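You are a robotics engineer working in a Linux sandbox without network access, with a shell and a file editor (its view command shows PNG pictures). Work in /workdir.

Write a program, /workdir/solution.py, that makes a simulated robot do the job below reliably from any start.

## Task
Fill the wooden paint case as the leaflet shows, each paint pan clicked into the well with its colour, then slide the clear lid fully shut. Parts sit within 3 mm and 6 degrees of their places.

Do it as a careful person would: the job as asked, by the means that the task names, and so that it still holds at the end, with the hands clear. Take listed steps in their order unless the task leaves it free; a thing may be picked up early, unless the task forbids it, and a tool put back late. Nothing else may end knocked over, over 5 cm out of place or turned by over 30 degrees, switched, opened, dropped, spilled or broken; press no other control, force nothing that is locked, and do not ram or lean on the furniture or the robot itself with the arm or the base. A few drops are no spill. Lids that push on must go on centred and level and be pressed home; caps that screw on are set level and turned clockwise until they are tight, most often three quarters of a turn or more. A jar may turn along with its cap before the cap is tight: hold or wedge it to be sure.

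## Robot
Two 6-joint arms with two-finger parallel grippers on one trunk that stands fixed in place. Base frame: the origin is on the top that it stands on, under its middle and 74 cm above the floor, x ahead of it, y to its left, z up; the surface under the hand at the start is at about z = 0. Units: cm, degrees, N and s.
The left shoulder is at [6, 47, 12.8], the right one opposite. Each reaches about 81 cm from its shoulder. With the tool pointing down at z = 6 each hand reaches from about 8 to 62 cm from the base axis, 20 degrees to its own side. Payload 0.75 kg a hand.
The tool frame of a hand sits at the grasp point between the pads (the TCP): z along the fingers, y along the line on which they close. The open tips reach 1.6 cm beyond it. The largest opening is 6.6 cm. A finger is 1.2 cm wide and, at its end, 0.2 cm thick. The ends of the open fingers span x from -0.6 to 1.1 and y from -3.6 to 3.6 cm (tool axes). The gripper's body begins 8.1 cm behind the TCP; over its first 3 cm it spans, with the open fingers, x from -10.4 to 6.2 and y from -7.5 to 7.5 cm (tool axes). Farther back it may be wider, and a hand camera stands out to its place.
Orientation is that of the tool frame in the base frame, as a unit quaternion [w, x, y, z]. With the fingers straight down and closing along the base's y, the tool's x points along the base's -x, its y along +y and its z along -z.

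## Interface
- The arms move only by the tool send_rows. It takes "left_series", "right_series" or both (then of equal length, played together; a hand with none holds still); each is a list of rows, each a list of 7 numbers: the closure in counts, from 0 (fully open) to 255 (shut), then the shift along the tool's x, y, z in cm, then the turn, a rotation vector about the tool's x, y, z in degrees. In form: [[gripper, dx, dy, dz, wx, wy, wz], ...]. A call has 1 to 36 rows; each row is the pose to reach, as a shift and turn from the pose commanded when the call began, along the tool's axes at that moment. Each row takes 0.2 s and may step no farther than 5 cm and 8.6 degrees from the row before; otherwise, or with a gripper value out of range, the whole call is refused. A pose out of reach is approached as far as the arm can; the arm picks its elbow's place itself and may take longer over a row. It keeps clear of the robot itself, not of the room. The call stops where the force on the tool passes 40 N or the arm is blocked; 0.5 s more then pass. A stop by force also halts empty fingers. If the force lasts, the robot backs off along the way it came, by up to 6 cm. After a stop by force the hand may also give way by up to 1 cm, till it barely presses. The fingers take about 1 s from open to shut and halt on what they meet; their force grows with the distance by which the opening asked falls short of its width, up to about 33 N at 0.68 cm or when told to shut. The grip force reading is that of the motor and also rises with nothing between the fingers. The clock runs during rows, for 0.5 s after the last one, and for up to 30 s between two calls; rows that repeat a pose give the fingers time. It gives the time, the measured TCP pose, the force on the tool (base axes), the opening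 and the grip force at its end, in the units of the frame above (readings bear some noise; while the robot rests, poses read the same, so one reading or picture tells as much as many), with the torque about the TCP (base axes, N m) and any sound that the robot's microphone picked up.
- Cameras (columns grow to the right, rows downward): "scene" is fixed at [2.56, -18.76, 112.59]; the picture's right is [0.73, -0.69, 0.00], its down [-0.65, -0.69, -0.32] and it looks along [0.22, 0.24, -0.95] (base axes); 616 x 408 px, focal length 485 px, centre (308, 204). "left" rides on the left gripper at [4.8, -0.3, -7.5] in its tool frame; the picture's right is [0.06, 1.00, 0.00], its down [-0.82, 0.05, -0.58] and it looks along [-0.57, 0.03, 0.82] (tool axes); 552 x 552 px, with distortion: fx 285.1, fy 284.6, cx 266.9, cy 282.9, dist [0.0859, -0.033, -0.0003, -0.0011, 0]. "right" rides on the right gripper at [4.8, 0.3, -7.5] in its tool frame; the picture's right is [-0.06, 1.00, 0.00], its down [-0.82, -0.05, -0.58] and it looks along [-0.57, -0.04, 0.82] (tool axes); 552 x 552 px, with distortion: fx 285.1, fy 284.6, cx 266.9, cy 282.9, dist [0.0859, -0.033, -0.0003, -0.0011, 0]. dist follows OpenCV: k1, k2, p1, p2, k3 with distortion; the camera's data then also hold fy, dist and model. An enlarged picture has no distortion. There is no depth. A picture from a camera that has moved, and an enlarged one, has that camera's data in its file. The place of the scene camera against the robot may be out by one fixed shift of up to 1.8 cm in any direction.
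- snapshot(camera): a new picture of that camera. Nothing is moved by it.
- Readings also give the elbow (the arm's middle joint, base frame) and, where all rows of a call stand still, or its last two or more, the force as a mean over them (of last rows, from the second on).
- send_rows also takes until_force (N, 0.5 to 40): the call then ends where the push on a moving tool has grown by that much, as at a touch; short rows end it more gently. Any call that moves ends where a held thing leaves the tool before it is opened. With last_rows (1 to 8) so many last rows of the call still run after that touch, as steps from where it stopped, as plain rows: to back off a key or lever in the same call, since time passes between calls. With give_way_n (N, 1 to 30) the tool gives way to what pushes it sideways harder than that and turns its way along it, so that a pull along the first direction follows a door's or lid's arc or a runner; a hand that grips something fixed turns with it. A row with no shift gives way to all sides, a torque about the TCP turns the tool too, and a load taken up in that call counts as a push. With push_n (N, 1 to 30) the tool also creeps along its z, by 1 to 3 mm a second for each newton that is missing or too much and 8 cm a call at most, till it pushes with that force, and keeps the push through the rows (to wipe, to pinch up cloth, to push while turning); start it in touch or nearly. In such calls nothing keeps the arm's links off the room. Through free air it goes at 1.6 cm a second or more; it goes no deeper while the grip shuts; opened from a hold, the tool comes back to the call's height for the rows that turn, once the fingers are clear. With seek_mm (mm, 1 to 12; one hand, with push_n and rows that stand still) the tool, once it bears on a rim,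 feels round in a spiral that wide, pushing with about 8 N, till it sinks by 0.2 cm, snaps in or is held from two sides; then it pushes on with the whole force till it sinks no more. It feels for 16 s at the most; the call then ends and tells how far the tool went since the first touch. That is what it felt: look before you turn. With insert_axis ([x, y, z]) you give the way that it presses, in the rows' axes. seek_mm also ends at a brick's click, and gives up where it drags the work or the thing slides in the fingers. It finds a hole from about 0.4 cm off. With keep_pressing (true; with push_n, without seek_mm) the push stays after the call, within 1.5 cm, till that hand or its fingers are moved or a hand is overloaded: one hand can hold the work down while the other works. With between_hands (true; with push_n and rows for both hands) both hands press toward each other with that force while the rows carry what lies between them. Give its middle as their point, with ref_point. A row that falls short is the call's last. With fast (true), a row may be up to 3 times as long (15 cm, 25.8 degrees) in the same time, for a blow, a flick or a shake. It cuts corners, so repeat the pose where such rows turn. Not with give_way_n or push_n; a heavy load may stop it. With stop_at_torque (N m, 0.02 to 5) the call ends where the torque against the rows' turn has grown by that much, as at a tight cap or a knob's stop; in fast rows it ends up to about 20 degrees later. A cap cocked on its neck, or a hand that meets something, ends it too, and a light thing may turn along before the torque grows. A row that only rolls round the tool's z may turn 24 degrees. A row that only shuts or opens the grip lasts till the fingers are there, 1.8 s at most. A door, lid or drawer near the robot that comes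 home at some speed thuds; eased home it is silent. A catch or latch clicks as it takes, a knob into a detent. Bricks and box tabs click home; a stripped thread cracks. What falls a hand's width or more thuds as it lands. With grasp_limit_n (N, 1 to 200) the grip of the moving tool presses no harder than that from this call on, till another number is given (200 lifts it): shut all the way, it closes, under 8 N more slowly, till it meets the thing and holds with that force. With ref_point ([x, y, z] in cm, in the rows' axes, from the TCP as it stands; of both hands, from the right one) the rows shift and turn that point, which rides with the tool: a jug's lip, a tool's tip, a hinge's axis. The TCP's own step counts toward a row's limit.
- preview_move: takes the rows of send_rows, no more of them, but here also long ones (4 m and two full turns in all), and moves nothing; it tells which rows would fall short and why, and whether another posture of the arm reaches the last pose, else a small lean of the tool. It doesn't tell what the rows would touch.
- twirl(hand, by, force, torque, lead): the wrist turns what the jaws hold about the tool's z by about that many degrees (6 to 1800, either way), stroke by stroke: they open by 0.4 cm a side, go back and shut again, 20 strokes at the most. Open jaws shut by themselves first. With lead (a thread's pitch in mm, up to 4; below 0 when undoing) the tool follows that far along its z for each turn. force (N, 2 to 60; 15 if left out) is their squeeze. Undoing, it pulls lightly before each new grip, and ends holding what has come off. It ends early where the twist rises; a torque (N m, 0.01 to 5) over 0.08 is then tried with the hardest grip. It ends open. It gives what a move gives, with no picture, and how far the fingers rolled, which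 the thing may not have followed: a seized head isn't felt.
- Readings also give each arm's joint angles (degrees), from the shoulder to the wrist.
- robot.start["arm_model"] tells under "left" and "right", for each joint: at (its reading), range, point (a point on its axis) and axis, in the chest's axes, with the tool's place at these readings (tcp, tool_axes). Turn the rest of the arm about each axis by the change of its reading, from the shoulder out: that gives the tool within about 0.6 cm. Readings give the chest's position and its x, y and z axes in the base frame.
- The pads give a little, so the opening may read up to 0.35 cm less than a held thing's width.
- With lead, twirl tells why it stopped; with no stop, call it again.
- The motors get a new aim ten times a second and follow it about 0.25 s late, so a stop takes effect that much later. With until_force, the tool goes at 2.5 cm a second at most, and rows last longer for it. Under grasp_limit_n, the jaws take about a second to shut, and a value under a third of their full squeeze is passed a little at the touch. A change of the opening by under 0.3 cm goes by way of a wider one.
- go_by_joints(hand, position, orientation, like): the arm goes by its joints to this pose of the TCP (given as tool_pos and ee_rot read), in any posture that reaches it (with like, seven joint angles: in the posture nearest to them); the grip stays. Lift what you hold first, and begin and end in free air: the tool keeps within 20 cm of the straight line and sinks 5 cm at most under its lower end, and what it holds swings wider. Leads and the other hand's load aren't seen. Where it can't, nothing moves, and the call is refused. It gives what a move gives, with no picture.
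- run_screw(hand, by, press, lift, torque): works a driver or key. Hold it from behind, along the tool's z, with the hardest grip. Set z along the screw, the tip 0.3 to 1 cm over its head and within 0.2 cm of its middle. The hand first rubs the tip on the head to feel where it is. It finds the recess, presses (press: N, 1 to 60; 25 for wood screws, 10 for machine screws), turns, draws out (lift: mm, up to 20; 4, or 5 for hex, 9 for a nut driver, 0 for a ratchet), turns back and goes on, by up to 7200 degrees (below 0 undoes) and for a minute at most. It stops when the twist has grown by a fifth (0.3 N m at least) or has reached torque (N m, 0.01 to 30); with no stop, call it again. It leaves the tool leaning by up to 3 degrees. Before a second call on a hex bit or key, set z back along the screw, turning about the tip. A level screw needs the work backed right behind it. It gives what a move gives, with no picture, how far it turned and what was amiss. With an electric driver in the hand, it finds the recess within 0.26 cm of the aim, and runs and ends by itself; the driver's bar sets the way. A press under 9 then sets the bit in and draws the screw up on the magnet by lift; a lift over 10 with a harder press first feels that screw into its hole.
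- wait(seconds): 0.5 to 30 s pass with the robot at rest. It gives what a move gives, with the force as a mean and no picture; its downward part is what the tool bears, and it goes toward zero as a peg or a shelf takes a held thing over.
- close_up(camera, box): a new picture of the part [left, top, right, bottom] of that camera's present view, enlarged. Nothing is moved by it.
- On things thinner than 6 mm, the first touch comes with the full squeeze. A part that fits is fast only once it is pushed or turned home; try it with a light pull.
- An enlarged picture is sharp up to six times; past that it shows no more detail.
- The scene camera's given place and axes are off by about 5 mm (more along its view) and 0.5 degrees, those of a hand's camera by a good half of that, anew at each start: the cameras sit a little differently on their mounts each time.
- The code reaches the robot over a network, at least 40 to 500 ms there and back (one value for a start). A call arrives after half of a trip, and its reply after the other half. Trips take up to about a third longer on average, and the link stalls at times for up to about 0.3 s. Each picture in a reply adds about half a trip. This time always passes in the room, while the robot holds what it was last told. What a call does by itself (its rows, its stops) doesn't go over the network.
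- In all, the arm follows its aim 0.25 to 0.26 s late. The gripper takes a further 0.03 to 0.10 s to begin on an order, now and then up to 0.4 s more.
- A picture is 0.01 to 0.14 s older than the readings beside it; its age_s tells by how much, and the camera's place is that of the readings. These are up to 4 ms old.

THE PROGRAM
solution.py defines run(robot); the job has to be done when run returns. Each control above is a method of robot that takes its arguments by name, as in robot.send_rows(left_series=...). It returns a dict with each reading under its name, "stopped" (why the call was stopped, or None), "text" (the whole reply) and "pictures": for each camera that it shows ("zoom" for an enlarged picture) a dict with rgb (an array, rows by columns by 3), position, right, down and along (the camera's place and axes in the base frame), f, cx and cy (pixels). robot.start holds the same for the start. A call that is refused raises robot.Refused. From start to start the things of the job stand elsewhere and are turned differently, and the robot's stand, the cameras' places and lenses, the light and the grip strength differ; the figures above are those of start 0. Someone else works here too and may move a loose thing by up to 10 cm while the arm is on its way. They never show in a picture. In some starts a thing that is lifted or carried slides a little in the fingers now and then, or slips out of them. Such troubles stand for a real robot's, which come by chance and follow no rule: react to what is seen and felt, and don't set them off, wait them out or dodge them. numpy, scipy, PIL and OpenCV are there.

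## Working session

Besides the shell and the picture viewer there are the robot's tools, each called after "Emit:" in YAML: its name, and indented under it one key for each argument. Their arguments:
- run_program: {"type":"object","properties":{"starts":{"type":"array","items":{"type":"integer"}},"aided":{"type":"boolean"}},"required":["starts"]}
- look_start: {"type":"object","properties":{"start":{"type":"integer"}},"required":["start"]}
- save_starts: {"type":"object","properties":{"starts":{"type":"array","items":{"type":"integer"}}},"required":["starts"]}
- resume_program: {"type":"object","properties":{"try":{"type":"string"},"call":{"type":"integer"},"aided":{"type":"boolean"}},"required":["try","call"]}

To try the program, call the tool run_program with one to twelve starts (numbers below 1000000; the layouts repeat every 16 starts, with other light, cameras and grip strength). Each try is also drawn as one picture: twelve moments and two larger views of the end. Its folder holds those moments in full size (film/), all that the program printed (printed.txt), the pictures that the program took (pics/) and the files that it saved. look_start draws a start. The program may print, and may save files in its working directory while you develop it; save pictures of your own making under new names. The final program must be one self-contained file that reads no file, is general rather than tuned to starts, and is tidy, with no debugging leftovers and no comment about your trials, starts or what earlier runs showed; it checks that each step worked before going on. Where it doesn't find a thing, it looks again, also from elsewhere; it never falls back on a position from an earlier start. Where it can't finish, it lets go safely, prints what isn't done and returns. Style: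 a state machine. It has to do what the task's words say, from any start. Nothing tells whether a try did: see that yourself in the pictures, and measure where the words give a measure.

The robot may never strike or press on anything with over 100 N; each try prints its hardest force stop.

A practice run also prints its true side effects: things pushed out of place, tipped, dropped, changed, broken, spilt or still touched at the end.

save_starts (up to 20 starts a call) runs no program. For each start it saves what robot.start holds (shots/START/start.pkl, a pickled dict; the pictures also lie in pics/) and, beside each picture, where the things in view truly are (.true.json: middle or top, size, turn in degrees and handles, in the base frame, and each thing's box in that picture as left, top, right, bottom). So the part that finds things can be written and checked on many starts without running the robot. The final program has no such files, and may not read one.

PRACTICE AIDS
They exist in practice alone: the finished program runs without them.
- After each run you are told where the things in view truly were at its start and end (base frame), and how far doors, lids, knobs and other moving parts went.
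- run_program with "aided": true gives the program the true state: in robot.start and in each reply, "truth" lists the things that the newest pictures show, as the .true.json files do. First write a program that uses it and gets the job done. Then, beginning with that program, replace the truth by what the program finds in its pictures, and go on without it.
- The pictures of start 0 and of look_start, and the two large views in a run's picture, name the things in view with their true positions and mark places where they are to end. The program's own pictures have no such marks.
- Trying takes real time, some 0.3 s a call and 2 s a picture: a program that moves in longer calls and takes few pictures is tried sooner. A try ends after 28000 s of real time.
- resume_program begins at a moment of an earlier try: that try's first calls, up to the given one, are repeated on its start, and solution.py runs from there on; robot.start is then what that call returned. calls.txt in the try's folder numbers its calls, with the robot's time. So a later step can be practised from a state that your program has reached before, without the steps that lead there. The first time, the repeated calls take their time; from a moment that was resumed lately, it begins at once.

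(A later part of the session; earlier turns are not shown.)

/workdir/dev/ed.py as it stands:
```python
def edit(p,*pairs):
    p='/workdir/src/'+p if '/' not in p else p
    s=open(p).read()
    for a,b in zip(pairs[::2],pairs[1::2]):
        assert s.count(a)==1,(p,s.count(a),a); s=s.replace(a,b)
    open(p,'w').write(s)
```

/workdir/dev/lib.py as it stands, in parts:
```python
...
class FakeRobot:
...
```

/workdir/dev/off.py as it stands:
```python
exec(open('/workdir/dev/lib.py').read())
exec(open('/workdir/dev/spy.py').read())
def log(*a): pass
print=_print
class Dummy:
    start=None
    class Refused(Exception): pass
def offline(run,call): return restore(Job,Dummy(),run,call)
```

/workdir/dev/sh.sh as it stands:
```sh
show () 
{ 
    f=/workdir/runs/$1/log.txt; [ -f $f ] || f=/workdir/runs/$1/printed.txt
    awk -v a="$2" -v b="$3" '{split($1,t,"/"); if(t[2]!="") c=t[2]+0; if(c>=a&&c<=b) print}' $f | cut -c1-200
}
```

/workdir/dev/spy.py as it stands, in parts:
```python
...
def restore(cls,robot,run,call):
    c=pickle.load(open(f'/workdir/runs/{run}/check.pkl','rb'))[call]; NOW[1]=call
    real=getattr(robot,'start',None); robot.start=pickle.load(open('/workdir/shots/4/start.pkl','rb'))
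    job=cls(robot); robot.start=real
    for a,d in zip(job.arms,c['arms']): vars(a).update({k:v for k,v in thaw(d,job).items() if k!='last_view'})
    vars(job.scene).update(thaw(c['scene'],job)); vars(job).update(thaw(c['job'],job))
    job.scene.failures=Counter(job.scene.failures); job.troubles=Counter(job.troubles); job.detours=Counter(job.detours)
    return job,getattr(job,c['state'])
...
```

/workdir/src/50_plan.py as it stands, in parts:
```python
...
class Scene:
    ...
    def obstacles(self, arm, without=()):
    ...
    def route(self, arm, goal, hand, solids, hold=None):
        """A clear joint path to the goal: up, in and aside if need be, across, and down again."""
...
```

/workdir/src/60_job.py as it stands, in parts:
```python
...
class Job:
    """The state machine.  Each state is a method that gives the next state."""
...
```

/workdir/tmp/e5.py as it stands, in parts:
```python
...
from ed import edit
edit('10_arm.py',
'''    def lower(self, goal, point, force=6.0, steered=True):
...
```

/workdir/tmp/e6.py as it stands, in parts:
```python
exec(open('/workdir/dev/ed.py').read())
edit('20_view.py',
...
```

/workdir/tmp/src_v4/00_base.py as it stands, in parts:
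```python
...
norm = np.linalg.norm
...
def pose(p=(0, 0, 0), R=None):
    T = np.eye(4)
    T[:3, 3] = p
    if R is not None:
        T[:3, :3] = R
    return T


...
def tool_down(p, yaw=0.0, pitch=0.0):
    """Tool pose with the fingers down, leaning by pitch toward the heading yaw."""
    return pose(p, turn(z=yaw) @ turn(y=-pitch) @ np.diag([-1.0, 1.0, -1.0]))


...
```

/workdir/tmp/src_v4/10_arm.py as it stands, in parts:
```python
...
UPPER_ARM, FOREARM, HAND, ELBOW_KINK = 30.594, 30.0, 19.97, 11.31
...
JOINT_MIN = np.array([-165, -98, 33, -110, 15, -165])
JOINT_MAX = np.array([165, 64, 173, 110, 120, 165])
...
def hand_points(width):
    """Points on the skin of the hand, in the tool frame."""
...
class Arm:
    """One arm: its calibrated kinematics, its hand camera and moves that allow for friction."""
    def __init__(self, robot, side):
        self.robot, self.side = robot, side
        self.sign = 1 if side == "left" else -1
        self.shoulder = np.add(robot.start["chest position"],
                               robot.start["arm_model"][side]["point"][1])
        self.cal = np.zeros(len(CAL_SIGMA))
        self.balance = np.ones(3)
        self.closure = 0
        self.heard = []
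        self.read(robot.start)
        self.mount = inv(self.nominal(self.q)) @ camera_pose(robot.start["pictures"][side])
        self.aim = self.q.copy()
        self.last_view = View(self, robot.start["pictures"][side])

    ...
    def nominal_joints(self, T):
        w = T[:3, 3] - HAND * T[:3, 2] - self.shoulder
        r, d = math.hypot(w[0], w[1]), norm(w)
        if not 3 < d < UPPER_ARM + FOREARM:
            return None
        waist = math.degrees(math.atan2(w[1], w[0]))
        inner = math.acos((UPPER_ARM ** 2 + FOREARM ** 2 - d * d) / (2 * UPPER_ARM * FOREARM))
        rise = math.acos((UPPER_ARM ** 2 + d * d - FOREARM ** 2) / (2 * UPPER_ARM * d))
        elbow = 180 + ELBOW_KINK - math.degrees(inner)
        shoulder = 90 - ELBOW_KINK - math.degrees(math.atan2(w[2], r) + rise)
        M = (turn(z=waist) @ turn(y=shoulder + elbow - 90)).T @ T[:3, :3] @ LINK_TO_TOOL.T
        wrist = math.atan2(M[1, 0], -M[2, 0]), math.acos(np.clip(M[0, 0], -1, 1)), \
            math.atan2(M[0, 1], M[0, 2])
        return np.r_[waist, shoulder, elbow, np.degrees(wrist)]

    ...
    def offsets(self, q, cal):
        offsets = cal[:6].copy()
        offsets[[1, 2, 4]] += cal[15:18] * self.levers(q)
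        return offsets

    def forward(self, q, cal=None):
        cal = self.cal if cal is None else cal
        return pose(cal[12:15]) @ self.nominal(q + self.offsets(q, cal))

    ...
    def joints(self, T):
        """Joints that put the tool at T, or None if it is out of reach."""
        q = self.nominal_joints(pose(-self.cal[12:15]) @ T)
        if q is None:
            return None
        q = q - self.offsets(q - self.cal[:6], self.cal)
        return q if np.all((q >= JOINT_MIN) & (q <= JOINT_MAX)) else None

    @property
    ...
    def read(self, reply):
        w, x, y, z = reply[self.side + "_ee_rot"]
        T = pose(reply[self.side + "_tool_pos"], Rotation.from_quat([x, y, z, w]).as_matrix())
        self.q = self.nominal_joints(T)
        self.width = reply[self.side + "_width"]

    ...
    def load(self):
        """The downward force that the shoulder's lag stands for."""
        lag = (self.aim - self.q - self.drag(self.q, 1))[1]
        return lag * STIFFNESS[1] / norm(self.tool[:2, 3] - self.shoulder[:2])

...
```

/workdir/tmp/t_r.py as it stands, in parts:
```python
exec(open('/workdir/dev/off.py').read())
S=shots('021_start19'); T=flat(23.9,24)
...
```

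Emit:
run_program:
  starts: [32,33,34,35,36,37,38,39]
  aided: true

```text
start 32: the program ran to its end; ended at 722 s after 542 calls; force stops 0; side effects: none; picture: runs/022_start32/film.png
truly, at the start (base frame, cm): wooden paint case middle [37.6, 20.8, 2.2], turned 89.0 degrees; mixing palette middle [28.3, 1.2, 0.8], turned 92.0 degrees; paint brush middle [16.3, 4.4, 0.6], turned 91.0 degrees; eraser middle [11.9, -12.7, 0.8], turned -67.0 degrees; clear sliding lid middle [34.1, -29.5, 1.1], turned 77.0 degrees; yellow paint pan middle [58.4, 33.3, 0.8], turned 155.0 degrees; orange paint pan middle [17.4, 40.8, 0.8], turned 179.0 degrees; red paint pan middle [20.2, 33.6, 0.8], turned 61.0 degrees; purple paint pan middle [15.8, 20.7, 0.8], turned -42.0 degrees; blue paint pan middle [37.2, 38.9, 0.8], turned -159.0 degrees; green paint pan middle [24.2, 23.5, 0.8], turned -110.0 degrees; taped stock carton middle [63.5, -40.0, 6.5], turned -88.0 degrees; taped stock carton middle [63.5, -75.0, 5.5], turned -92.0 degrees
truly, at the end (base frame, cm): wooden paint case middle [37.6, 20.8, 2.2], turned 89.0 degrees; mixing palette middle [35.8, 28.6, 2.5], turned 89.0 degrees; paint brush middle [42.4, 17.9, 2.5], turned 89.0 degrees; eraser middle [42.7, 28.2, 2.5], turned -91.0 degrees; clear sliding lid middle [37.7, 21.2, 4.5], turned 89.0 degrees; yellow paint pan middle [33.1, 13.5, 2.5], turned 30.0 degrees; orange paint pan middle [33.2, 18.5, 2.5], turned -149.0 degrees; red paint pan middle [33.3, 23.5, 2.5], turned 92.0 degrees; purple paint pan middle [38.1, 13.4, 2.5], turned -62.0 degrees; blue paint pan middle [38.2, 18.4, 2.5], turned -154.0 degrees; green paint pan middle [38.3, 23.4, 2.5], turned -98.0 degrees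; taped stock carton middle [63.5, -40.0, 6.5], turned -88.0 degrees
Trouble: chaos orange.
Trouble: chaos yellow.
Trouble: chaos blue.
Trouble: chaos palette.
Trouble: chaos lid.
The case is filled and its lid is shut.

start 33: the program ran to its end; ended at 1053 s after 679 calls; force stops 0; side effects: none; picture: runs/022_start33/film.png
truly, at the start (base frame, cm): wooden paint case middle [36.3, -0.8, 2.2], turned -5.0 degrees; mixing palette middle [11.4, -22.6, 0.8], turned 45.0 degrees; paint brush middle [17.8, 6.7, 0.6], turned -95.0 degrees; eraser middle [18.8, -9.4, 0.8], turned 165.0 degrees; clear sliding lid middle [34.9, -31.1, 1.1], turned -137.0 degrees; yellow paint pan middle [34.1, 19.9, 0.8], turned 162.0 degrees; orange paint pan middle [31.5, 26.3, 0.8], turned -87.0 degrees; red paint pan middle [25.4, 14.4, 0.8], turned -68.0 degrees; purple paint pan middle [42.0, 37.2, 0.8], turned -133.0 degrees; blue paint pan middle [11.1, 0.8, 0.8], turned -8.0 degrees; green paint pan middle [16.2, 17.7, 0.8], turned -113.0 degrees; leaflet middle [60.8, 2.5, 13.3], turned -92.0 degrees
truly, at the end (base frame, cm): wooden paint case middle [26.6, 7.7, 2.2], turned -72.0 degrees; mixing palette middle [30.8, 0.8, 2.5], turned -72.0 degrees; paint brush middle [21.3, 8.2, 2.6], turned -71.0 degrees; eraser middle [24.3, -0.9, 2.5], turned 108.0 degrees; clear sliding lid middle [26.8, 7.3, 4.5], turned -72.0 degrees; yellow paint pan middle [28.5, 16.0, 2.5], turned 37.0 degrees; orange paint pan middle [30.1, 11.2, 2.5], turned 171.0 degrees; red paint pan middle [31.6, 6.4, 2.5], turned -153.0 degrees; purple paint pan middle [23.8, 14.4, 2.5], turned -153.0 degrees; blue paint pan middle [25.3, 9.7, 2.5], turned 1.0 degrees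; green paint pan middle [26.8, 4.9, 2.5], turned -157.0 degrees; taped stock carton middle [63.5, -45.0, 6.5], turned -88.0 degrees
Trouble: chaos orange.
Trouble: chaos purple.
Trouble: chaos palette.
Trouble: chaos brush.
Trouble: the case and the lid are not seen where they should be.
Trouble: the case and the lid are not seen where they should be.
Trouble: the case and the lid are not seen where they should be.
Trouble: the lid does not sit in its place.
The case is filled and its lid is shut.

start 34: the program ran to its end; ended at 22 s after 19 calls; force stops 0; side effects: none; picture: runs/022_start34/film.png
truly, at the start (base frame, cm): wooden paint case middle [34.1, 9.2, 2.2], turned 95.0 degrees; mixing palette middle [15.4, -15.6, 0.8], turned 177.0 degrees; paint brush middle [15.7, 20.2, 0.6], turned -70.0 degrees; eraser middle [7.3, -11.7, 0.8], turned -4.0 degrees; clear sliding lid middle [34.1, -22.0, 1.1], turned -95.0 degrees; yellow paint pan middle [39.4, 32.0, 0.8], turned 88.0 degrees; orange paint pan middle [8.3, 28.9, 0.8], turned 112.0 degrees; red paint pan middle [24.3, 31.9, 0.8], turned -126.0 degrees; purple paint pan middle [36.5, 26.2, 0.8], turned -110.0 degrees; blue paint pan middle [19.3, 39.4, 0.8], turned -99.0 degrees; green paint pan middle [45.4, 25.3, 0.8], turned 59.0 degrees; leaflet middle [60.7, 9.4, 13.3], turned -92.0 degrees
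truly, at the end (base frame, cm): wooden paint case middle [34.1, 9.2, 2.2], turned 95.0 degrees; mixing palette middle [15.4, -15.6, 0.8], turned 177.0 degrees; paint brush middle [15.7, 20.2, 0.6], turned -70.0 degrees; eraser middle [7.3, -11.7, 0.8], turned -4.0 degrees; clear sliding lid middle [34.1, -22.0, 1.1], turned -95.0 degrees; yellow paint pan middle [39.4, 32.0, 0.8], turned 88.0 degrees; orange paint pan middle [8.3, 28.9, 0.8], turned 112.0 degrees; red paint pan middle [24.3, 31.9, 0.8], turned -126.0 degrees; purple paint pan middle [36.5, 26.2, 0.8], turned -110.0 degrees; blue paint pan middle [19.3, 39.4, 0.8], turned -99.0 degrees; leaflet middle [60.7, 9.4, 13.3], turned -92.0 degrees
Trouble: there is no clear way for the right hand.
Trouble: there is no clear way for the right hand.
Traceback (most recent call last):
  File "solution.py", line 2143, in main
    try: job.run(state)
         ~~~~~~~^^^^^^^
  File "solution.py", line 1495, in run
    state = state()
  File "solution.py", line 1603, in wake
    arm.grip(WIDEST)
    ~~~~~~~~^^^^^^^^
  File "solution.py", line 484, in grip
    self.send([self.rest() if aim is None else aim], closure_for(width))
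               ~~~~~~~~~^^
  File "solution.py", line 400, in rest
    return self.q + self.drag(self.q, 0)
                    ~~~~~~~~~^^^^^^^^^^^
  File "solution.py", line 320, in drag
    load = max(self.levers(q)[0], 0.1)
               ~~~~~~~~~~~^^^
  File "solution.py", line 253, in levers
    wrist = math.cos(math.radians(q[1] + q[2] + q[4] - 90))
                                  ~^^^
TypeError: 'NoneType' object is not subscriptable

start 35: the program ran to its end; ended at 709 s after 454 calls; force stops 0; side effects: none; picture: runs/022_start35/film.png
truly, at the start (base frame, cm): wooden paint case middle [31.3, 3.3, 2.2], turned -92.0 degrees; mixing palette middle [15.0, -20.0, 0.8], turned -3.0 degrees; paint brush middle [15.4, -6.6, 0.6], turned -106.0 degrees; eraser middle [4.8, -23.3, 0.8], turned -25.0 degrees; clear sliding lid middle [24.1, -39.0, 1.1], turned 73.0 degrees; yellow paint pan middle [12.4, 24.5, 0.8], turned -41.0 degrees; orange paint pan middle [28.4, 30.0, 0.8], turned 22.0 degrees; red paint pan middle [24.0, 23.3, 0.8], turned 43.0 degrees; purple paint pan middle [35.2, 24.0, 0.8], turned 63.0 degrees; blue paint pan middle [8.7, -5.6, 0.8], turned 33.0 degrees; green paint pan middle [13.2, 12.4, 0.8], turned 166.0 degrees; leaflet middle [56.2, 2.2, 13.3], turned -89.0 degrees
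truly, at the end (base frame, cm): wooden paint case middle [31.4, 3.4, 2.2], turned -92.0 degrees; mixing palette middle [33.1, -4.4, 2.5], turned 88.0 degrees; eraser middle [26.3, -3.9, 2.5], turned -92.0 degrees; clear sliding lid middle [31.4, 2.9, 4.5], turned -92.0 degrees; red paint pan middle [35.7, 0.5, 2.5], turned 76.0 degrees; purple paint pan middle [31.0, 10.7, 2.5], turned 17.0 degrees; blue paint pan middle [30.9, 5.7, 2.5], turned 5.0 degrees; green paint pan middle [30.7, 0.7, 2.5], turned 174.0 degrees; taped stock carton middle [58.5, -50.0, 6.5], turned -88.0 degrees
Trouble: chaos palette.
Trouble: chaos brush.
Trouble: chaos lid.
The case is filled and its lid is shut.

start 36: the program ran to its end; ended at 1034 s after 711 calls; force stops 0; side effects: none; picture: runs/022_start36/film.png
truly, at the start (base frame, cm): wooden paint case middle [34.0, 4.0, 2.2], turned -90.0 degrees; mixing palette middle [19.7, -28.6, 0.8], turned -32.0 degrees; paint brush middle [38.6, -13.4, 0.6], turned -165.0 degrees; eraser middle [25.1, -12.7, 0.8], turned 171.0 degrees; clear sliding lid middle [38.3, -38.9, 1.1], turned 113.0 degrees; yellow paint pan middle [22.0, 20.3, 0.8], turned -151.0 degrees; orange paint pan middle [30.6, 29.0, 0.8], turned 108.0 degrees; red paint pan middle [21.9, -3.7, 0.8], turned -70.0 degrees; purple paint pan middle [17.7, 4.7, 0.8], turned -128.0 degrees; blue paint pan middle [41.9, 26.1, 0.8], turned 13.0 degrees; green paint pan middle [34.3, 21.9, 0.8], turned -78.0 degrees; leaflet middle [61.1, 4.0, 13.3], turned -90.0 degrees
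truly, at the end (base frame, cm): wooden paint case middle [34.0, 4.0, 2.2], turned -90.0 degrees; mixing palette middle [35.9, -3.7, 2.5], turned 90.0 degrees; paint brush middle [29.2, 6.8, 2.5], turned -90.0 degrees; eraser middle [29.2, -3.6, 2.5], turned -90.0 degrees; clear sliding lid middle [34.0, 3.5, 4.5], turned -90.0 degrees; yellow paint pan middle [38.4, 11.3, 2.5], turned -131.0 degrees; orange paint pan middle [38.4, 6.3, 2.5], turned 128.0 degrees; red paint pan middle [38.4, 1.3, 2.5], turned -71.0 degrees; purple paint pan middle [33.4, 11.3, 2.5], turned 128.0 degrees; blue paint pan middle [33.4, 6.3, 2.5], turned 5.0 degrees; green paint pan middle [33.4, 1.3, 2.5], turned 151.0 degrees; taped stock carton middle [63.5, -45.0, 6.5], turned -88.0 degrees
Trouble: chaos green.
Trouble: no hand can take the green on its side to its place.
Trouble: no hand can take the green on its side to its place.
Trouble: no hand can take the green on its side to its place.
Trouble: no hand can take the green on its side to its place.
Trouble: the green on its side is no longer where it was seen.
Trouble: the green is no longer where it was seen.
Trouble: chaos purple.
Trouble: chaos palette.
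Trouble: the palette is no longer where it was seen.
Trouble: chaos eraser.
Trouble: chaos brush.
Trouble: chaos lid.
The case is filled and its lid is shut.

start 37: the program ran to its end; ended at 572 s after 437 calls; force stops 0; side effects: none; picture: runs/022_start37/film.png
truly, at the start (base frame, cm): wooden paint case middle [34.0, 4.0, 2.2], turned -90.0 degrees; mixing palette middle [25.1, -13.0, 0.8], turned -109.0 degrees; paint brush middle [22.2, 1.2, 0.6], turned -97.0 degrees; eraser middle [44.2, -13.1, 0.8], turned -82.0 degrees; clear sliding lid middle [27.0, -31.1, 1.1], turned 84.0 degrees; yellow paint pan middle [20.7, 25.4, 0.8], turned 18.0 degrees; orange paint pan middle [14.8, 25.5, 0.8], turned -154.0 degrees; red paint pan middle [47.0, 6.9, 0.8], turned 103.0 degrees; purple paint pan middle [16.8, 2.0, 0.8], turned -50.0 degrees; blue paint pan middle [14.6, 32.9, 0.8], turned -96.0 degrees; green paint pan middle [49.7, 32.5, 0.8], turned -38.0 degrees; leaflet middle [60.6, 3.9, 13.3], turned -91.0 degrees
truly, at the end (base frame, cm): wooden paint case middle [34.0, 4.1, 2.2], turned -90.0 degrees; mixing palette middle [36.0, -3.6, 2.5], turned -90.0 degrees; paint brush middle [29.1, 6.9, 2.5], turned -89.0 degrees; eraser middle [29.1, -3.5, 2.5], turned -90.0 degrees; clear sliding lid middle [34.1, 3.6, 4.5], turned -90.0 degrees; yellow paint pan middle [38.4, 11.4, 2.5], turned -14.0 degrees; orange paint pan middle [38.4, 6.4, 2.5], turned -105.0 degrees; red paint pan middle [38.4, 1.4, 2.5], turned 72.0 degrees; purple paint pan middle [33.4, 11.4, 2.5], turned -53.0 degrees; blue paint pan middle [33.4, 6.4, 2.5], turned -100.0 degrees; green paint pan middle [33.4, 1.4, 2.5], turned -84.0 degrees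; taped stock carton middle [63.5, -45.0, 6.5], turned -88.0 degrees
Trouble: chaos orange.
Trouble: chaos palette.
Trouble: chaos eraser.
Trouble: chaos lid.
The case is filled and its lid is shut.

start 38: the program ran to its end; ended at 943 s after 661 calls; force stops 0; side effects: none; picture: runs/022_start38/film.png
truly, at the start (base frame, cm): wooden paint case middle [37.6, 5.3, 2.2], turned -99.0 degrees; mixing palette middle [9.5, -24.7, 0.8], turned 69.0 degrees; paint brush middle [21.1, -15.6, 0.6], turned -79.0 degrees; eraser middle [14.7, 5.4, 0.8], turned 99.0 degrees; clear sliding lid middle [35.3, -26.9, 1.1], turned -100.0 degrees; yellow paint pan middle [26.3, 35.9, 0.8], turned 132.0 degrees; orange paint pan middle [16.7, 27.6, 0.8], turned 74.0 degrees; red paint pan middle [31.1, 23.2, 0.8], turned -62.0 degrees; purple paint pan middle [3.0, 20.4, 0.8], turned 4.0 degrees; green paint pan middle [20.9, 7.2, 0.8], turned 175.0 degrees; leaflet middle [61.2, 6.9, 13.3], turned -89.0 degrees
truly, at the end (base frame, cm): wooden paint case middle [31.9, 16.7, 2.2], turned -126.0 degrees; mixing palette middle [28.8, 9.3, 2.5], turned 53.0 degrees; paint brush middle [29.5, 21.8, 2.5], turned -126.0 degrees; eraser middle [23.5, 13.6, 2.5], turned 54.0 degrees; clear sliding lid middle [31.6, 16.3, 4.5], turned -127.0 degrees; yellow paint pan middle [39.7, 19.9, 2.5], turned 22.0 degrees; orange paint pan middle [36.8, 15.9, 2.5], turned 99.0 degrees; red paint pan middle [33.8, 11.9, 2.5], turned 126.0 degrees; purple paint pan middle [35.7, 22.9, 2.5], turned -33.0 degrees; blue paint pan middle [32.7, 18.9, 2.5], turned -167.0 degrees; green paint pan middle [29.8, 14.9, 2.5], turned 149.0 degrees; taped stock carton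 middle [63.5, -45.0, 6.5], turned -88.0 degrees
Trouble: chaos red.
Trouble: the fingers did not close on the palette.
Trouble: chaos eraser.
Trouble: the eraser does not sit in its place.
Trouble: chaos brush.
Trouble: chaos lid.
Trouble: the lid has slipped out of the fingers.
Trouble: the other hand cannot see the open end of the case.
Trouble: the other hand cannot see the open end of the case.
Trouble: the lid has slipped out of the fingers.
Trouble: the right hand cannot reach where it has to go.
The case is filled and its lid is shut.

start 39: the program ran to its end; ended at 944 s after 555 calls; force stops 0; side effects: none; picture: runs/022_start39/film.png
truly, at the start (base frame, cm): wooden paint case middle [24.0, 4.0, 2.2], turned -90.0 degrees; mixing palette middle [-1.0, -22.0, 0.8], turned 11.0 degrees; paint brush middle [8.4, -10.8, 0.6], turned -78.0 degrees; eraser middle [1.5, -31.7, 0.8], turned -6.0 degrees; clear sliding lid middle [25.3, -25.3, 1.1], turned -83.0 degrees; yellow paint pan middle [11.6, 2.7, 0.8], turned 32.0 degrees; orange paint pan middle [37.3, 15.1, 0.8], turned -83.0 degrees; red paint pan middle [28.6, 32.0, 0.8], turned 147.0 degrees; purple paint pan middle [34.1, 22.4, 0.8], turned -63.0 degrees; blue paint pan middle [37.1, -4.8, 0.8], turned 93.0 degrees; green paint pan middle [19.5, 22.8, 0.8], turned 103.0 degrees; leaflet middle [51.3, 3.8, 13.3], turned -89.0 degrees
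truly, at the end (base frame, cm): wooden paint case middle [24.0, 4.0, 2.2], turned -90.0 degrees; mixing palette middle [25.9, -3.8, 2.5], turned -90.0 degrees; paint brush middle [17.3, 0.0, 3.2], turned -91.0 degrees; eraser middle [19.1, -3.5, 2.5], turned 90.0 degrees; clear sliding lid middle [25.3, -25.3, 1.1], turned -83.0 degrees; yellow paint pan middle [28.4, 11.3, 2.5], turned -28.0 degrees; orange paint pan middle [28.4, 6.3, 2.5], turned 99.0 degrees; red paint pan middle [28.4, 1.3, 2.5], turned -170.0 degrees; purple paint pan middle [23.4, 11.3, 2.5], turned -97.0 degrees; blue paint pan middle [23.4, 6.3, 2.5], turned -128.0 degrees; green paint pan middle [23.4, 1.3, 2.5], turned 132.0 degrees; taped stock carton middle [53.5, -45.0, 6.5], turned -88.0 degrees
Trouble: chaos red.
Trouble: chaos green.
Trouble: chaos blue.
Trouble: chaos palette.
Trouble: the fingers do not get down round the eraser.
Trouble: chaos eraser.
Trouble: chaos brush.
Trouble: no hand can take the brush to its place.
Trouble: no hand can take the brush to its place.
Trouble: no hand can take the brush to its place.
Trouble: no hand can take the brush to its place.
Trouble: no hand can take the brush to its place.
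Trouble: no hand can take the brush to its place.
Trouble: no hand can take the brush to its place.
Trouble: no hand can take the brush to its place.
Not in place: brush, lid.
```

```bash
cd /workdir; cat runs/022_start34/log.txt | head -30 | cut -c1-300; cut -c1-330 runs/022_start34/calls.txt; ls runs/022_start34 runs/022_start34/pics
```

```text
0/0 STATE wake case
Trouble: there is no clear way for the right hand.
6/6 STATE recover case
10/8 STATE wake case
Trouble: there is no clear way for the right hand.
15/14 STATE recover case
18/16 STATE wake case
Traceback (most recent call last):
  File "solution.py", line 2143, in main
    try: job.run(state)
         ~~~~~~~^^^^^^^
  File "solution.py", line 1495, in run
    state = state()
  File "solution.py", line 1603, in wake
    arm.grip(WIDEST)
    ~~~~~~~~^^^^^^^^
  File "solution.py", line 484, in grip
    self.send([self.rest() if aim is None else aim], closure_for(width))
               ~~~~~~~~~^^
  File "solution.py", line 400, in rest
    return self.q + self.drag(self.q, 0)
                    ~~~~~~~~~^^^^^^^^^^^
  File "solution.py", line 320, in drag
    load = max(self.levers(q)[0], 0.1)
               ~~~~~~~~~~~^^^
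  File "solution.py", line 253, in levers
    wrist = math.cos(math.radians(q[1] + q[2] + q[4] - 90))
                                  ~^^^
TypeError: 'NoneType' object is not subscriptable

1 0.9 s go_by_joints
2 2.1 s send_rows
3 3.2 s go_by_joints
4 4.4 s send_rows
5 6.5 s send_rows
6 6.8 s snapshot
7 8.4 s go_by_joints
8 9.5 s go_by_joints
9 10.5 s go_by_joints
10 11.8 s send_rows
11 12.8 s go_by_joints
12 14.0 s send_rows
13 15.3 s send_rows
14 15.6 s snapshot
15 17.3 s go_by_joints
16 18.3 s go_by_joints
17 19.3 s go_by_joints
18 20.6 s send_rows
19 21.6 s go_by_joints
runs/022_start34:
calls.txt
check.pkl
film
film.png
log.pkl
log.txt
pics
printed.txt
solution.py

runs/022_start34/pics:
000_left.json
000_left.png
000_right.json
000_right.png
000_scene.json
000_scene.png
007_left.json
007_left.png
016_left.json
016_left.png
```

View /workdir/runs/022_start34/film.png

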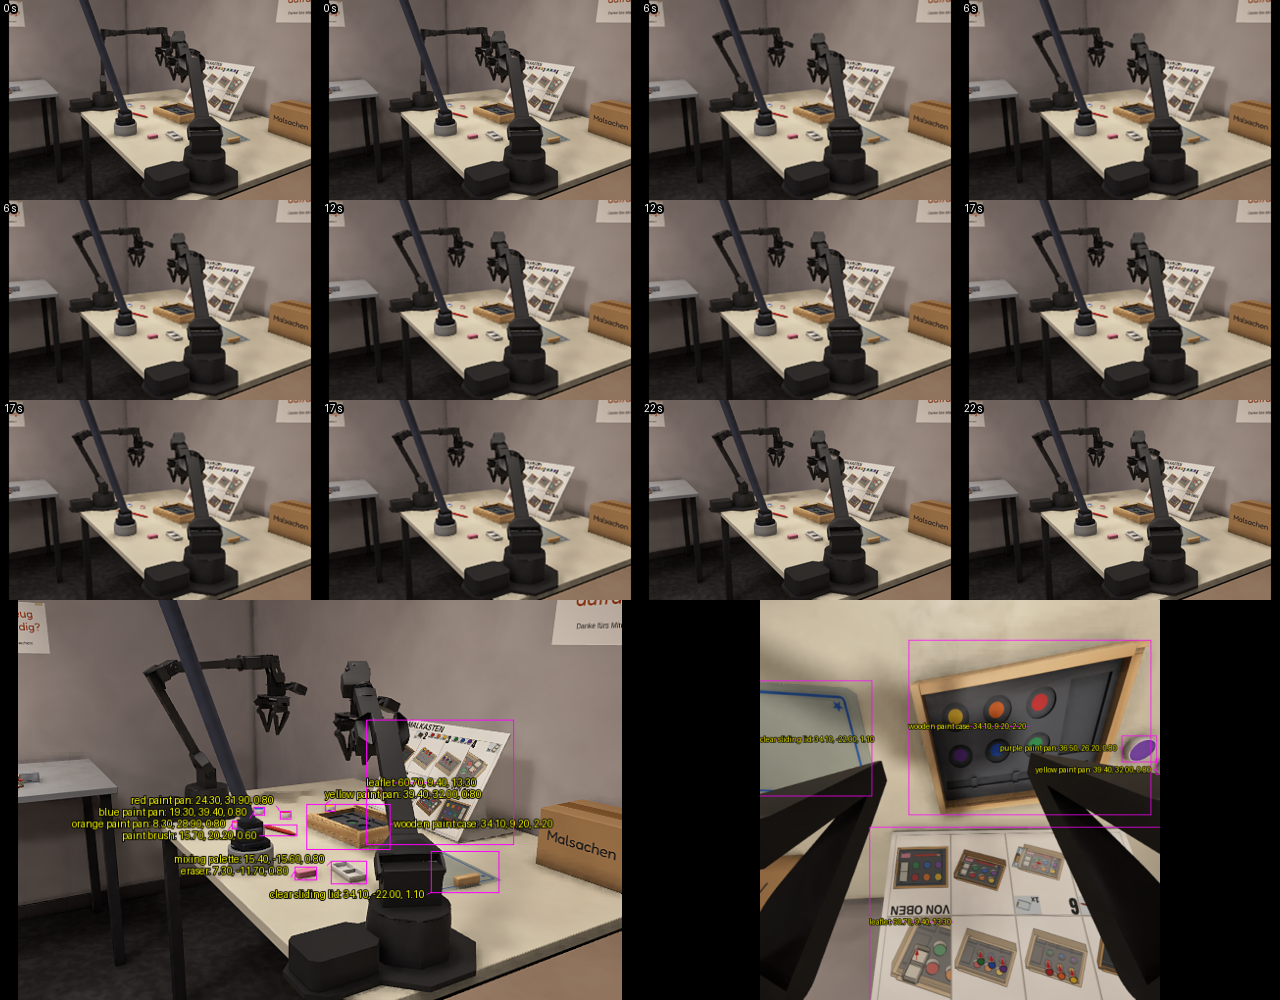

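Emit:
save_starts:
  starts: [34,40,41,42,43,44,45,46,47,48,49,50,51,52,53,54,55,56,57,58]

```text
shots/34: start.pkl, pics/000_scene.true.json, pics/000_right.true.json, pics/000_left.true.json
shots/40: start.pkl, pics/000_scene.true.json, pics/000_right.true.json, pics/000_left.true.json
shots/41: start.pkl, pics/000_scene.true.json, pics/000_right.true.json, pics/000_left.true.json
shots/42: start.pkl, pics/000_scene.true.json, pics/000_right.true.json, pics/000_left.true.json
shots/43: start.pkl, pics/000_scene.true.json, pics/000_right.true.json, pics/000_left.true.json
shots/44: start.pkl, pics/000_scene.true.json, pics/000_right.true.json, pics/000_left.true.json
shots/45: start.pkl, pics/000_scene.true.json, pics/000_right.true.json, pics/000_left.true.json
shots/46: start.pkl, pics/000_scene.true.json, pics/000_right.true.json, pics/000_left.true.json
shots/47: start.pkl, pics/000_scene.true.json, pics/000_right.true.json, pics/000_left.true.json
shots/48: start.pkl, pics/000_scene.true.json, pics/000_right.true.json, pics/000_left.true.json
shots/49: start.pkl, pics/000_scene.true.json, pics/000_right.true.json, pics/000_left.true.json
shots/50: start.pkl, pics/000_scene.true.json, pics/000_right.true.json, pics/000_left.true.json
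shots/51: start.pkl, pics/000_scene.true.json, pics/000_right.true.json, pics/000_left.true.json
shots/52: start.pkl, pics/000_scene.true.json, pics/000_right.true.json, pics/000_left.true.json
shots/53: start.pkl, pics/000_scene.true.json, pics/000_right.true.json, pics/000_left.true.json
shots/54: start.pkl, pics/000_scene.true.json, pics/000_right.true.json, pics/000_left.true.json
shots/55: start.pkl, pics/000_scene.true.json, pics/000_right.true.json, pics/000_left.true.json
shots/56: start.pkl, pics/000_scene.true.json, pics/000_right.true.json, pics/000_left.true.json
shots/57: start.pkl, pics/000_scene.true.json, pics/000_right.true.json, pics/000_left.true.json
shots/58: start.pkl, pics/000_scene.true.json, pics/000_right.true.json, pics/000_left.true.json
```

```bash
cd /workdir; cat > tmp/t_st.py <<'EOF'
exec(open('/workdir/dev/off.py').read())
import os
for n in sorted(map(int,os.listdir('/workdir/shots'))):
    st=pickle.load(open(f'/workdir/shots/{n}/start.pkl','rb'))
    for s in ('left','right'):
        j=np.array(st[s+'_joint angles'])
        try: a=Arm(FakeRobot(st),s); q=a.q
        except Exception as e: q=repr(e)
        if s=='right' or n in (34,): print(n,s,np.array(st[s+'_tool_pos']),j,q)
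st=pickle.load(open('/workdir/shots/34/start.pkl','rb'))
print(st['text']); print(st['arm_model']['right'])
EOF
python3 tmp/t_st.py
```

```text
0 right [ 39.53 -47.    20.33] [ 0.1 -3.7  0.  99.2 -0.1 85.5  0. ] [ 0.07 -3.87 99.28 -0.11 85.51  0.08]
1 right [35.   -4.62 21.83] [ 55.6  37.7   0.   35.    0.  108.3  55.4] [ 55.65  37.49  35.35  -0.08 108.09  55.51]
2 right [ 39.51 -46.92  20.31] [ 0.1 -3.8  0.  99.2  0.  85.5  0.1] [ 0.14 -3.88 99.35  0.   85.45  0.14]
3 right [28.46 -4.97 21.77] [61.9 25.6  0.  55.9  0.  99.5 61.6] [61.88 25.49 55.98  0.02 99.45 61.66]
4 right [33.9  -9.78 21.79] [53.2 22.7  0.  60.4  0.  97.8 52.9] [53.14 22.42 60.84 -0.05 97.57 52.91]
5 right [ 33.78 -10.19  24.26] [ 53.   22.7   0.   55.6   0.  102.6  52.6] [ 52.93  22.5   55.96   0.04 102.43  52.6 ]
6 right [34.35 -8.04 21.74] [ 53.9  27.    0.   53.7   0.1 100.3  53.7] [ 53.98  26.91  53.72  -0.01 100.35  53.75]
7 right [34.02 -9.07 21.74] [53.5 24.3  0.  57.9  0.1 98.7 53.2] [53.51 24.07 58.33  0.05 98.49 53.17]
8 right [28.83 -1.54 21.69] [ 63.3  35.5   0.   39.2   0.1 106.3  63.1] [ 63.32  35.47  39.27  -0.   106.28  63.09]
9 right [34.71 -6.28 21.71] [ 54.8  31.9   0.   45.5   0.1 103.6  54.5] [ 54.81  31.7   45.82   0.   103.47  54.46]
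10 right [28.23 -6.25 26.95] [ 61.4  25.6   0.   45.6   0.  109.7  61.3] [ 61.42  25.41  45.92  -0.09 109.54  61.27]
11 right [35.07 -4.15 21.71] [ 55.9  39.3   0.   32.3   0.  109.2  55.7] [ 55.88  39.3   32.3   -0.08 109.33  55.74]
12 right [ 32.28 -14.16  21.83] [51.3 12.7  0.  75.3  0.  92.9 51. ] [51.4  12.52 75.55 -0.07 92.76 51.16]
13 right [35.05 -3.93 21.78] [ 56.   40.7   0.   29.7   0.  110.7  55.7] [ 56.03  40.56  29.85  -0.04 110.67  55.67]
14 right [ 32.05 -14.66  21.91] [51.1 11.5  0.  76.8  0.  92.5 50.8] [51.13 11.49 76.85  0.01 92.55 50.79]
15 right [28.86 -1.38 21.69] [ 63.4  36.2   0.   38.    0.1 106.8  63.2] [ 63.39  36.06  38.21  -0.   106.76  63.16]
34 left [41.86 37.98 24.28] [14.2  2.7  0.  84.  -0.1 94.3 14. ] [-14.19   2.57  84.09   0.14  94.2  -14.07]
34 right [28.86  0.64 21.78] [ 64.3  48.2   0.   15.4   0.1 117.5  64.1] [ 64.35  48.46  14.71   0.02 117.86  64.13]
40 right [28.81 -1.96 21.72] [ 63.1  34.1   0.   41.7   0.1 105.2  62.8] [ 63.1   33.84  42.05   0.05 105.03  62.88]
41 right [34.79 -5.8  21.71] [ 55.1  33.4   0.   42.8   0.1 104.8  54.8] [ 55.05  33.21  43.15   0.01 104.62  54.71]
42 right [28.13 -6.66 24.28] [ 61.2  22.5   0.   56.    0.1 102.6  60.9] [ 61.26  22.31  56.19   0.01 102.42  60.92]
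43 right [34.57 -7.11 21.74] [ 54.4  29.5   0.   49.5   0.  102.   54.1] [ 54.4   29.45  49.49  -0.   102.04  54.17]
44 right [ 33.25 -11.86  24.93] [ 52.2  18.7   0.   60.5  -0.1 101.5  52. ] [ 52.26  18.55  60.77  -0.15 101.43  52.12]
45 right [28.87 -0.4  21.77] [ 63.9  40.5   0.   30.    0.  110.5  63.6] [ 63.85  39.96  30.99   0.01 110.07  63.62]
46 right [ 31.33 -16.16  24.31] [50.5  8.4  0.  76.5  0.1 95.8 50.2] [50.57  8.24 76.68  0.06 95.73 50.24]
47 right [28.1  -6.57 24.44] [ 61.3  22.7   0.   55.3   0.  103.   61.1] [ 61.34  22.54  55.54   0.02 102.85  61.12]
48 right [28.94  0.51 21.8 ] [ 64.2  46.1   0.   19.3   0.1 115.4  64.1] [ 64.23  46.26  18.99   0.07 115.67  64.15]
49 right [28.81 -2.26 21.87] [ 63.   33.2   0.   42.9   0.  104.8  62.8] [ 63.01  33.    43.21  -0.06 104.65  62.88]
50 right [28.79 -1.44 21.79] [ 63.4  36.    0.   38.1   0.1 106.9  63.2] [ 63.44  35.85  38.38  -0.   106.8   63.21]
51 right [ 33.46 -11.25  21.79] [52.5 19.2  0.  65.9  0.  95.8 52.2] [52.52 19.05 66.05 -0.06 95.72 52.28]
52 right [ 33.39 -11.46  24.93] [ 52.4  19.8   0.   58.9   0.1 102.1  52. ] [ 52.37  19.55  59.27   0.01 101.91  52.03]
53 right [34.38 -7.82 21.73] [ 54.1  27.6   0.   52.7   0.  100.7  53.8] [ 54.08  27.51  52.77  -0.01 100.7   53.85]
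54 right [34.15 -8.81 24.59] [ 53.6  26.7   0.   48.5   0.1 105.8  53.3] [ 53.59  26.49  48.87  -0.02 105.63  53.24]
55 right [34.14 -8.57 21.71] [53.8 25.6  0.  56.   0.  99.5 53.5] [53.77 25.38 56.31 -0.02 99.29 53.42]
56 right [35.13 -3.65 21.69] [ 56.1  41.9   0.   27.6   0.1 111.5  55.9] [ 56.11  41.72  27.92   0.03 111.35  55.9 ]
57 right [28.85 -0.69 21.69] [ 63.7  38.8   0.   33.4   0.1 108.9  63.4] [ 63.72  38.69  33.47   0.   108.86  63.38]
58 right [34.78 -5.97 21.69] [ 54.9  32.9   0.   43.8   0.  104.4  54.7] [ 54.98  32.83  43.87  -0.06 104.38  54.74]
time_s: 0.0
left_tool_pos: [41.86, 37.98, 24.28]
left_ee_rot: [-0.007, 0.001, 1.0, 0.003]
left_ft_force: [0.4, 0.1, -0.7]
left_wrist_torque: [-0.03, -0.01, 0.04]
left_width: 6.63
left_grip_force: 0.0
left_joint angles: [14.2, 2.7, 0.0, 84.0, -0.1, 94.3, 14.0]
left_elbow: [13.29, 44.89, 42.42]
right_tool_pos: [28.86, 0.64, 21.78]
right_ee_rot: [-0.004, -0.002, 1.0, -0.008]
right_ft_force: [0.6, 0.9, -0.2]
right_wrist_torque: [-0.08, 0.03, 0.01]
right_width: 6.58
right_grip_force: 0.1
right_joint angles: [64.3, 48.2, 0.0, 15.4, 0.1, 117.5, 64.1]
right_elbow: [17.25, -23.27, 28.71]
chest position: [-0.01, 0.0, 12.8]
chest axes: [[1.0, -0.0002, 0.0], [0.0002, 1.0, 0.0], [0.0, 0.0, 1.0]]
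{'at': [64.34, 48.18, 0.0, 15.37, 0.07, 117.47, 64.14], 'range': [[-175.0, 175.0], [-104.0, 70.0], [0.0, 0.0], [2.0, 178.0], [-175.0, 175.0], [-105.0, 126.0], [-175.0, 175.0]], 'point': [[6.0, -47.0, -4.8], [6.0, -47.0, 0.0], [6.0, -47.0, 0.0], [17.4, -23.27, 15.57], [25.16, -7.13, 24.48], [29.03, 0.94, 28.93], [28.94, 0.78, 18.46]], 'axis': [[0.0, 0.0, 1.0], [-0.9014, 0.433, 0.0], [0.0, 0.0, 0.0], [-0.9014, 0.433, 0.0], [0.3877, 0.807, 0.4454], [-0.9016, 0.4326, 0.0011], [-0.0087, -0.0156, -0.9998]], 'slides': [False, False, False, False, False, False, False], 'tcp': [28.87, 0.63, 8.96], 'tool_axes': [[-1.0, -0.0032, 0.0079], [-0.0033, 0.9999, -0.0156], [-0.0079, -0.0156, -0.9998]]}
```

```bash
cd /workdir; python3 - <<'EOF'
exec(open('/workdir/dev/ed.py').read())
edit('10_arm.py','''        w = T[:3, 3] - HAND * T[:3, 2] - self.shoulder
        r, d = math.hypot(w[0], w[1]), norm(w)
        if not 3 < d < UPPER_ARM + FOREARM:
            return None
''','''        """The joints for a pose as it is read; the arm is stretched if the pose lies too far."""
        w = T[:3, 3] - HAND * T[:3, 2] - self.shoulder
        r, d = math.hypot(w[0], w[1]), np.clip(norm(w), 3, UPPER_ARM + FOREARM - 1e-6)
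''',
'''        """Joints that put the tool at T, or None if it is out of reach."""
        q = self.nominal_joints(pose(-self.cal[12:15]) @ T)
        if q is None:
            return None
        q = q - self.offsets(q - self.cal[:6], self.cal)
        return q if np.all((q >= JOINT_MIN) & (q <= JOINT_MAX)) else None
''','''        """Joints that put the tool at T, or None if they lie farther out of their range than now."""
        q = self.nominal_joints(pose(-self.cal[12:15]) @ T)
        q = q - self.offsets(q - self.cal[:6], self.cal)
        low, high = np.minimum(JOINT_MIN, self.q - 0.1), np.maximum(JOINT_MAX, self.q + 0.1)
        return q if np.all((q >= low) & (q <= high)) else None
''')
EOF
cat > tmp/t_st.py <<'EOF'
exec(open('/workdir/dev/off.py').read())
import os
for n in sorted(map(int,os.listdir('/workdir/shots'))):
    st=pickle.load(open(f'/workdir/shots/{n}/start.pkl','rb'))
    job=Job(FakeRobot(st))
    for a in job.arms:
        p=job.scene.route(a,tool_down(a.shoulder*(1,1,0)+(22,0,24)),hand_points(6.6),job.scene.obstacles(a))
        P=np.array([a.forward(q)[:3,3] for q in p])
        if a.q[2]<35: print(n,a.side,a.q,len(p),P[:,2].min(),P[:,0].max(),np.array(p)[:6,2])
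        a.q=p[-1]
EOF
python3 tmp/t_st.py; source dev/sh.sh; grep -n "approach lid" runs/022_start33/log.txt | head -1; awk '/approach lid/{f=1} f' runs/022_start33/log.txt | grep -v '   lower\|   line' | cut -c1-210 | head -90
```

```text
11 right [ 55.88  39.3   32.3   -0.08 109.33  55.74] 31 21.70999999999992 40.83109947983533 [32.3  32.3  37.94 42.84 47.3  51.44]
13 right [ 56.03  40.56  29.85  -0.04 110.67  55.67] 32 21.780000000000022 40.99631173020121 [29.85 29.85 35.73 40.71 45.2  49.35]
34 right [ 64.35  48.46  14.71   0.02 117.86  64.13] 37 21.779999999999845 40.29020769588463 [14.71 14.71 24.49 30.08 34.71 38.85]
45 right [ 63.85  39.96  30.99   0.01 110.07  63.62] 32 21.770000000000024 39.00097333958973 [30.99 30.99 36.67 41.55 45.96 50.06]
48 right [ 64.23  46.26  18.99   0.07 115.67  64.15] 36 21.79999999999981 40.020291592509494 [18.99 18.99 26.93 32.41 37.04 41.21]
56 right [ 56.11  41.72  27.92   0.03 111.35  55.9 ] 33 21.690000000000033 41.23419137688918 [27.92 27.92 33.97 39.   43.49 47.63]
57 right [ 63.72  38.69  33.47   0.   108.86  63.38] 31 21.690000000000055 38.77632862894115 [33.47 33.47 38.94 43.73 48.1  52.18]
432:630/438 STATE approach lid
630/438 STATE approach lid
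630/438 plan case left 0.21 [36.1   5.58  4.3 ] pitch 0 width 1.0 2.4 spot [ 28.    -2.53   0.     0.     0.   -42.89]
639/440 STATE take_case lid
639/441 case (array([-0.  , -0.05, -0.02, -0.03, -0.02, -0.13]), np.float64(0.85), 159)
645/446 grasped [-0.03 -0.    0.02  0.29  0.32  0.1 ] 0.98
645/446 STATE drag_case lid
658/449    truth lid [ 10.83 -24.58   1.1 ] yaw -120.0 tilt 0 [0.0, 2.1] case [31.3, -4.3, 2.2] -17.0 0
662/452 STATE regain_case lid
664/454 case (array([ 2.14,  2.58,  0.03, -0.02,  0.04, 17.16]), np.float64(0.91), 526)
664/454 STATE choose lid
664/454 STATE approach lid
664/454 plan case right 0.32 [27.81 -9.39  4.3 ] pitch 0 width 1.0 2.4 spot [ 31.32  -2.09   0.     0.     0.   -70.74]
675/457 STATE take_case lid
675/458 case (array([ 0.13,  0.06, -0.02,  0.03, -0.11, -0.27]), np.float64(0.93), 110)
681/463 grasped [-0.02 -0.   -0.03 -0.46  0.27  0.25] 1.0
681/463 STATE drag_case lid
692/466    truth lid [ 27.6  -12.77   1.1 ] yaw -81.0 tilt 0 [0.0, 2.1] case [29.8, -0.7, 2.2] -56.0 0
695/468    >> ['stopped in row 5 (right hand): the held thing left the tool; the commanded pose is now the measured one']
697/469 STATE regain_case lid
699/471 case (array([-1.76, -1.05, -0.05,  0.15, -0.09, 14.52]), np.float64(0.95), 541)
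699/471 STATE choose lid
699/471 STATE approach lid
699/471 plan case right 0.19 [23.02 -5.28  4.3 ] pitch 0 width 1.0 2.4 spot [ 29.75  -0.77   0.     0.     0.   -71.22]
702/472 STATE take_case lid
702/473 case (array([-0.01,  0.07, -0.06,  0.07, -0.1 , -0.17]), np.float64(0.96), 159)
708/478 grasped [ 0.03 -0.1   0.02 -0.38  0.07  0.19] 1.01
708/478 STATE drag_case lid
713/480    truth lid [30.09 -7.14  1.1 ] yaw -71.0 tilt 0 [0.0, 2.1] case [29.0, -0.3, 2.2] -66.0 0
718/483 STATE regain_case lid
720/485 case (array([-0.83, -0.18, -0.05,  0.14, -0.11,  5.03]), np.float64(0.94), 551)
720/485 STATE choose lid
720/485 STATE approach lid
720/485 plan lid right 0.32 [ 28.45 -37.75   2.15] pitch 0 width 1.6 3.6 spot False
724/486 STATE grasp lid
724/487 part [-0.06  0.11  0.03  0.18 -0.21  0.26] 0.86 126
730/492 grasped [ 0.21  0.18  0.1   0.21  0.18 -0.41] 1.57
732/493 STATE carry_lid lid
732/494 held [ 0.02 -0.02  0.02  2.54 -0.9   0.35] 0.75 64 1
736/496 held [-0.    0.    0.02  0.39 -0.14  0.03] 0.76 65 1
741/497 STATE lay_lid lid
741/498 watch case (array([-0.03,  0.  , -0.01,  0.08,  0.11,  0.09]), np.float64(0.89), 249) lid [ 0.01 -0.37  0.41 -1.01  2.43  0.04] 0.91 353
741/498    nose [12.36 -0.29  6.45] knob [33.34 -0.24  5.63] [-0.57  2.24  0.16]
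741/499    truth lid [22.8  -0.39  7.  ] yaw 0.0 tilt 3 [5.4, 8.7] case [29.0, -0.3, 2.2] -66.0 0
742/501 watch case (array([-0.04,  0.  , -0.03,  0.08,  0.19, -0.02]), np.float64(0.96), 247) lid [-0.09  0.04  0.01  0.11  0.54  0.17] 0.92 382
742/501    nose [10.76  0.13  4.61] knob [31.76  0.22  4.66] [ 0.41 -0.14  0.24]
742/502    truth lid [21.22 -0.01  5.6 ] yaw 0.0 tilt 0 [4.5, 6.7] case [29.0, -0.3, 2.2] -66.0 0
744/504 watch case (array([-0.04,  0.  , -0.04,  0.1 ,  0.22,  0.  ]), np.float64(0.96), 245) lid [ 0.03 -0.02 -0.07 -0.02 -0.06 -0.08] 0.93 385
744/504    nose [10.91  0.24  3.43] knob [31.91  0.23  3.8 ] [ 0.26 -1.03 -0.04]
744/505    truth lid [21.39  0.13  4.6 ] yaw 0.0 tilt 1 [3.4, 5.8] case [29.0, -0.3, 2.2] -66.0 0
744/505 STATE enter_lid lid
747/507 watch case (array([-0.04,  0.01, -0.05,  0.02,  0.26, -0.01]), np.float64(0.94), 238) lid [-0.09 -0.14 -0.06 -0.22  1.17  0.69] 0.9 374
747/507    nose [9.31 0.02 3.53] knob [30.31  0.44  3.44] [-0.    0.25  1.13]
747/508    truth lid [19.78  0.19  4.5 ] yaw 1.0 tilt 0 [3.4, 5.6] case [29.0, -0.3, 2.2] -66.0 0
750/510 watch case None lid [-0.01 -0.27  0.03 -1.02  1.15  1.48] 0.9 366
Trouble: the case and the lid are not seen where they should be.
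750/510 STATE recover lid
761/515 STATE regain_case lid
765/517 case None
770/519 case None
780/522 case (array([-4.16,  0.44, -0.03, -0.06,  0.04, -3.38]), np.float64(0.96), 214)
780/522 STATE carry_lid lid
780/523 held [-0.27 -0.14  0.08  2.25 -0.2   0.28] 0.79 67 1
788/525 held [-0.01 -0.01  0.04  0.99 -0.35 -0.05] 0.79 66 1
793/526 STATE lay_lid lid
793/527 watch case (array([-0.01, -0.02,  0.05,  0.05,  0.08,  0.02]), np.float64(0.89), 250) lid [ 0.14 -0.22  0.62 -1.04  2.19 -0.22] 0.89 327
793/527    nose [12.66 -0.33  6.07] knob [33.65 -0.34  5.72] [-0.76  0.98 -0.03]
793/528    truth lid [22.98 -0.23  6.9 ] yaw 0.0 tilt 2 [5.4, 8.3] case [27.7, 3.8, 2.2] -70.0 0
794/530 watch case (array([-0.05,  0.  ,  0.02,  0.05,  0.13, -0.03]), np.float64(0.89), 247) lid [-0.13 -0.11 -0.01  0.1   0.32  0.15] 0.91 359
794/530    nose [11.02 -0.17  4.38] knob [32.02 -0.06  4.59] [-0.06 -0.59  0.31]
794/531    truth lid [21.47  0.    5.5 ] yaw 1.0 tilt 0 [4.4, 6.5] case [27.7, 3.8, 2.2] -70.0 0
796/534 watch case (array([-0.04, -0.  , -0.  ,  0.04,  0.18, -0.02]), np.float64(0.88), 243) lid [-0.05 -0.01 -0.11 -0.01  0.46 -0.09] 0.89 364
796/534    nose [10.94 -0.1   4.22] knob [31.94  0.07  4.31] [ 0.03 -0.23  0.44]
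796/535    truth lid [21.41  0.13  5.3 ] yaw 1.0 tilt 0 [4.2, 6.3] case [27.7, 3.8, 2.2] -70.0 0
798/537 watch case (array([-0.03, -0.01, -0.02,  0.04,  0.24,  0.03]), np.float64(0.89), 243) lid [ 0.01 -0.02  0.   -0.    0.19  0.08] 0.92 377
798/537    nose [10.98 -0.13  3.39] knob [31.97 -0.05  3.84] [ 0.01 -1.23  0.22]
798/538    truth lid [21.38  0.04  4.6 ] yaw 1.0 tilt 1 [3.4, 5.8] case [27.7, 3.8, 2.2] -70.0 0
798/538 STATE enter_lid lid
801/540 watch case (array([-0.06, -0.  , -0.03,  0.03,  0.26, -0.  ]), np.float64(0.92), 231) lid [-0.09 -0.06  0.05  0.02  1.55  0.28] 0.92 380
801/540    nose [9.36 0.04 3.45] knob [30.36  0.27  3.36] [-0.21  0.23  0.61]
801/541    truth lid [19.77  0.3   4.4 ] yaw 1.0 tilt 0 [3.2, 5.6] case [27.7, 3.8, 2.2] -70.0 0
804/543 watch case None lid [-0.04 -0.21  0.18 -0.63  2.08  1.36] 0.89 359
Trouble: the case and the lid are not seen where they should be.
804/543 STATE recover lid
815/548 STATE put_aside lid
815/548 STATE set_down lid
823/551 held [-0.33 -0.12  0.19  2.85 -1.64  0.28] 0.74 63 5
832/559    truth lid [32.7  -1.52  1.1 ] yaw 162.0 tilt 0 [0.0, 2.1] case [26.6, 7.7, 2.2] -72.0 0
832/559 STATE choose lid
832/559 STATE approach lid
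832/559 plan lid right 1.61 [ 35.53 -14.     2.22] pitch -12 width 1.6 3.6 spot False
```

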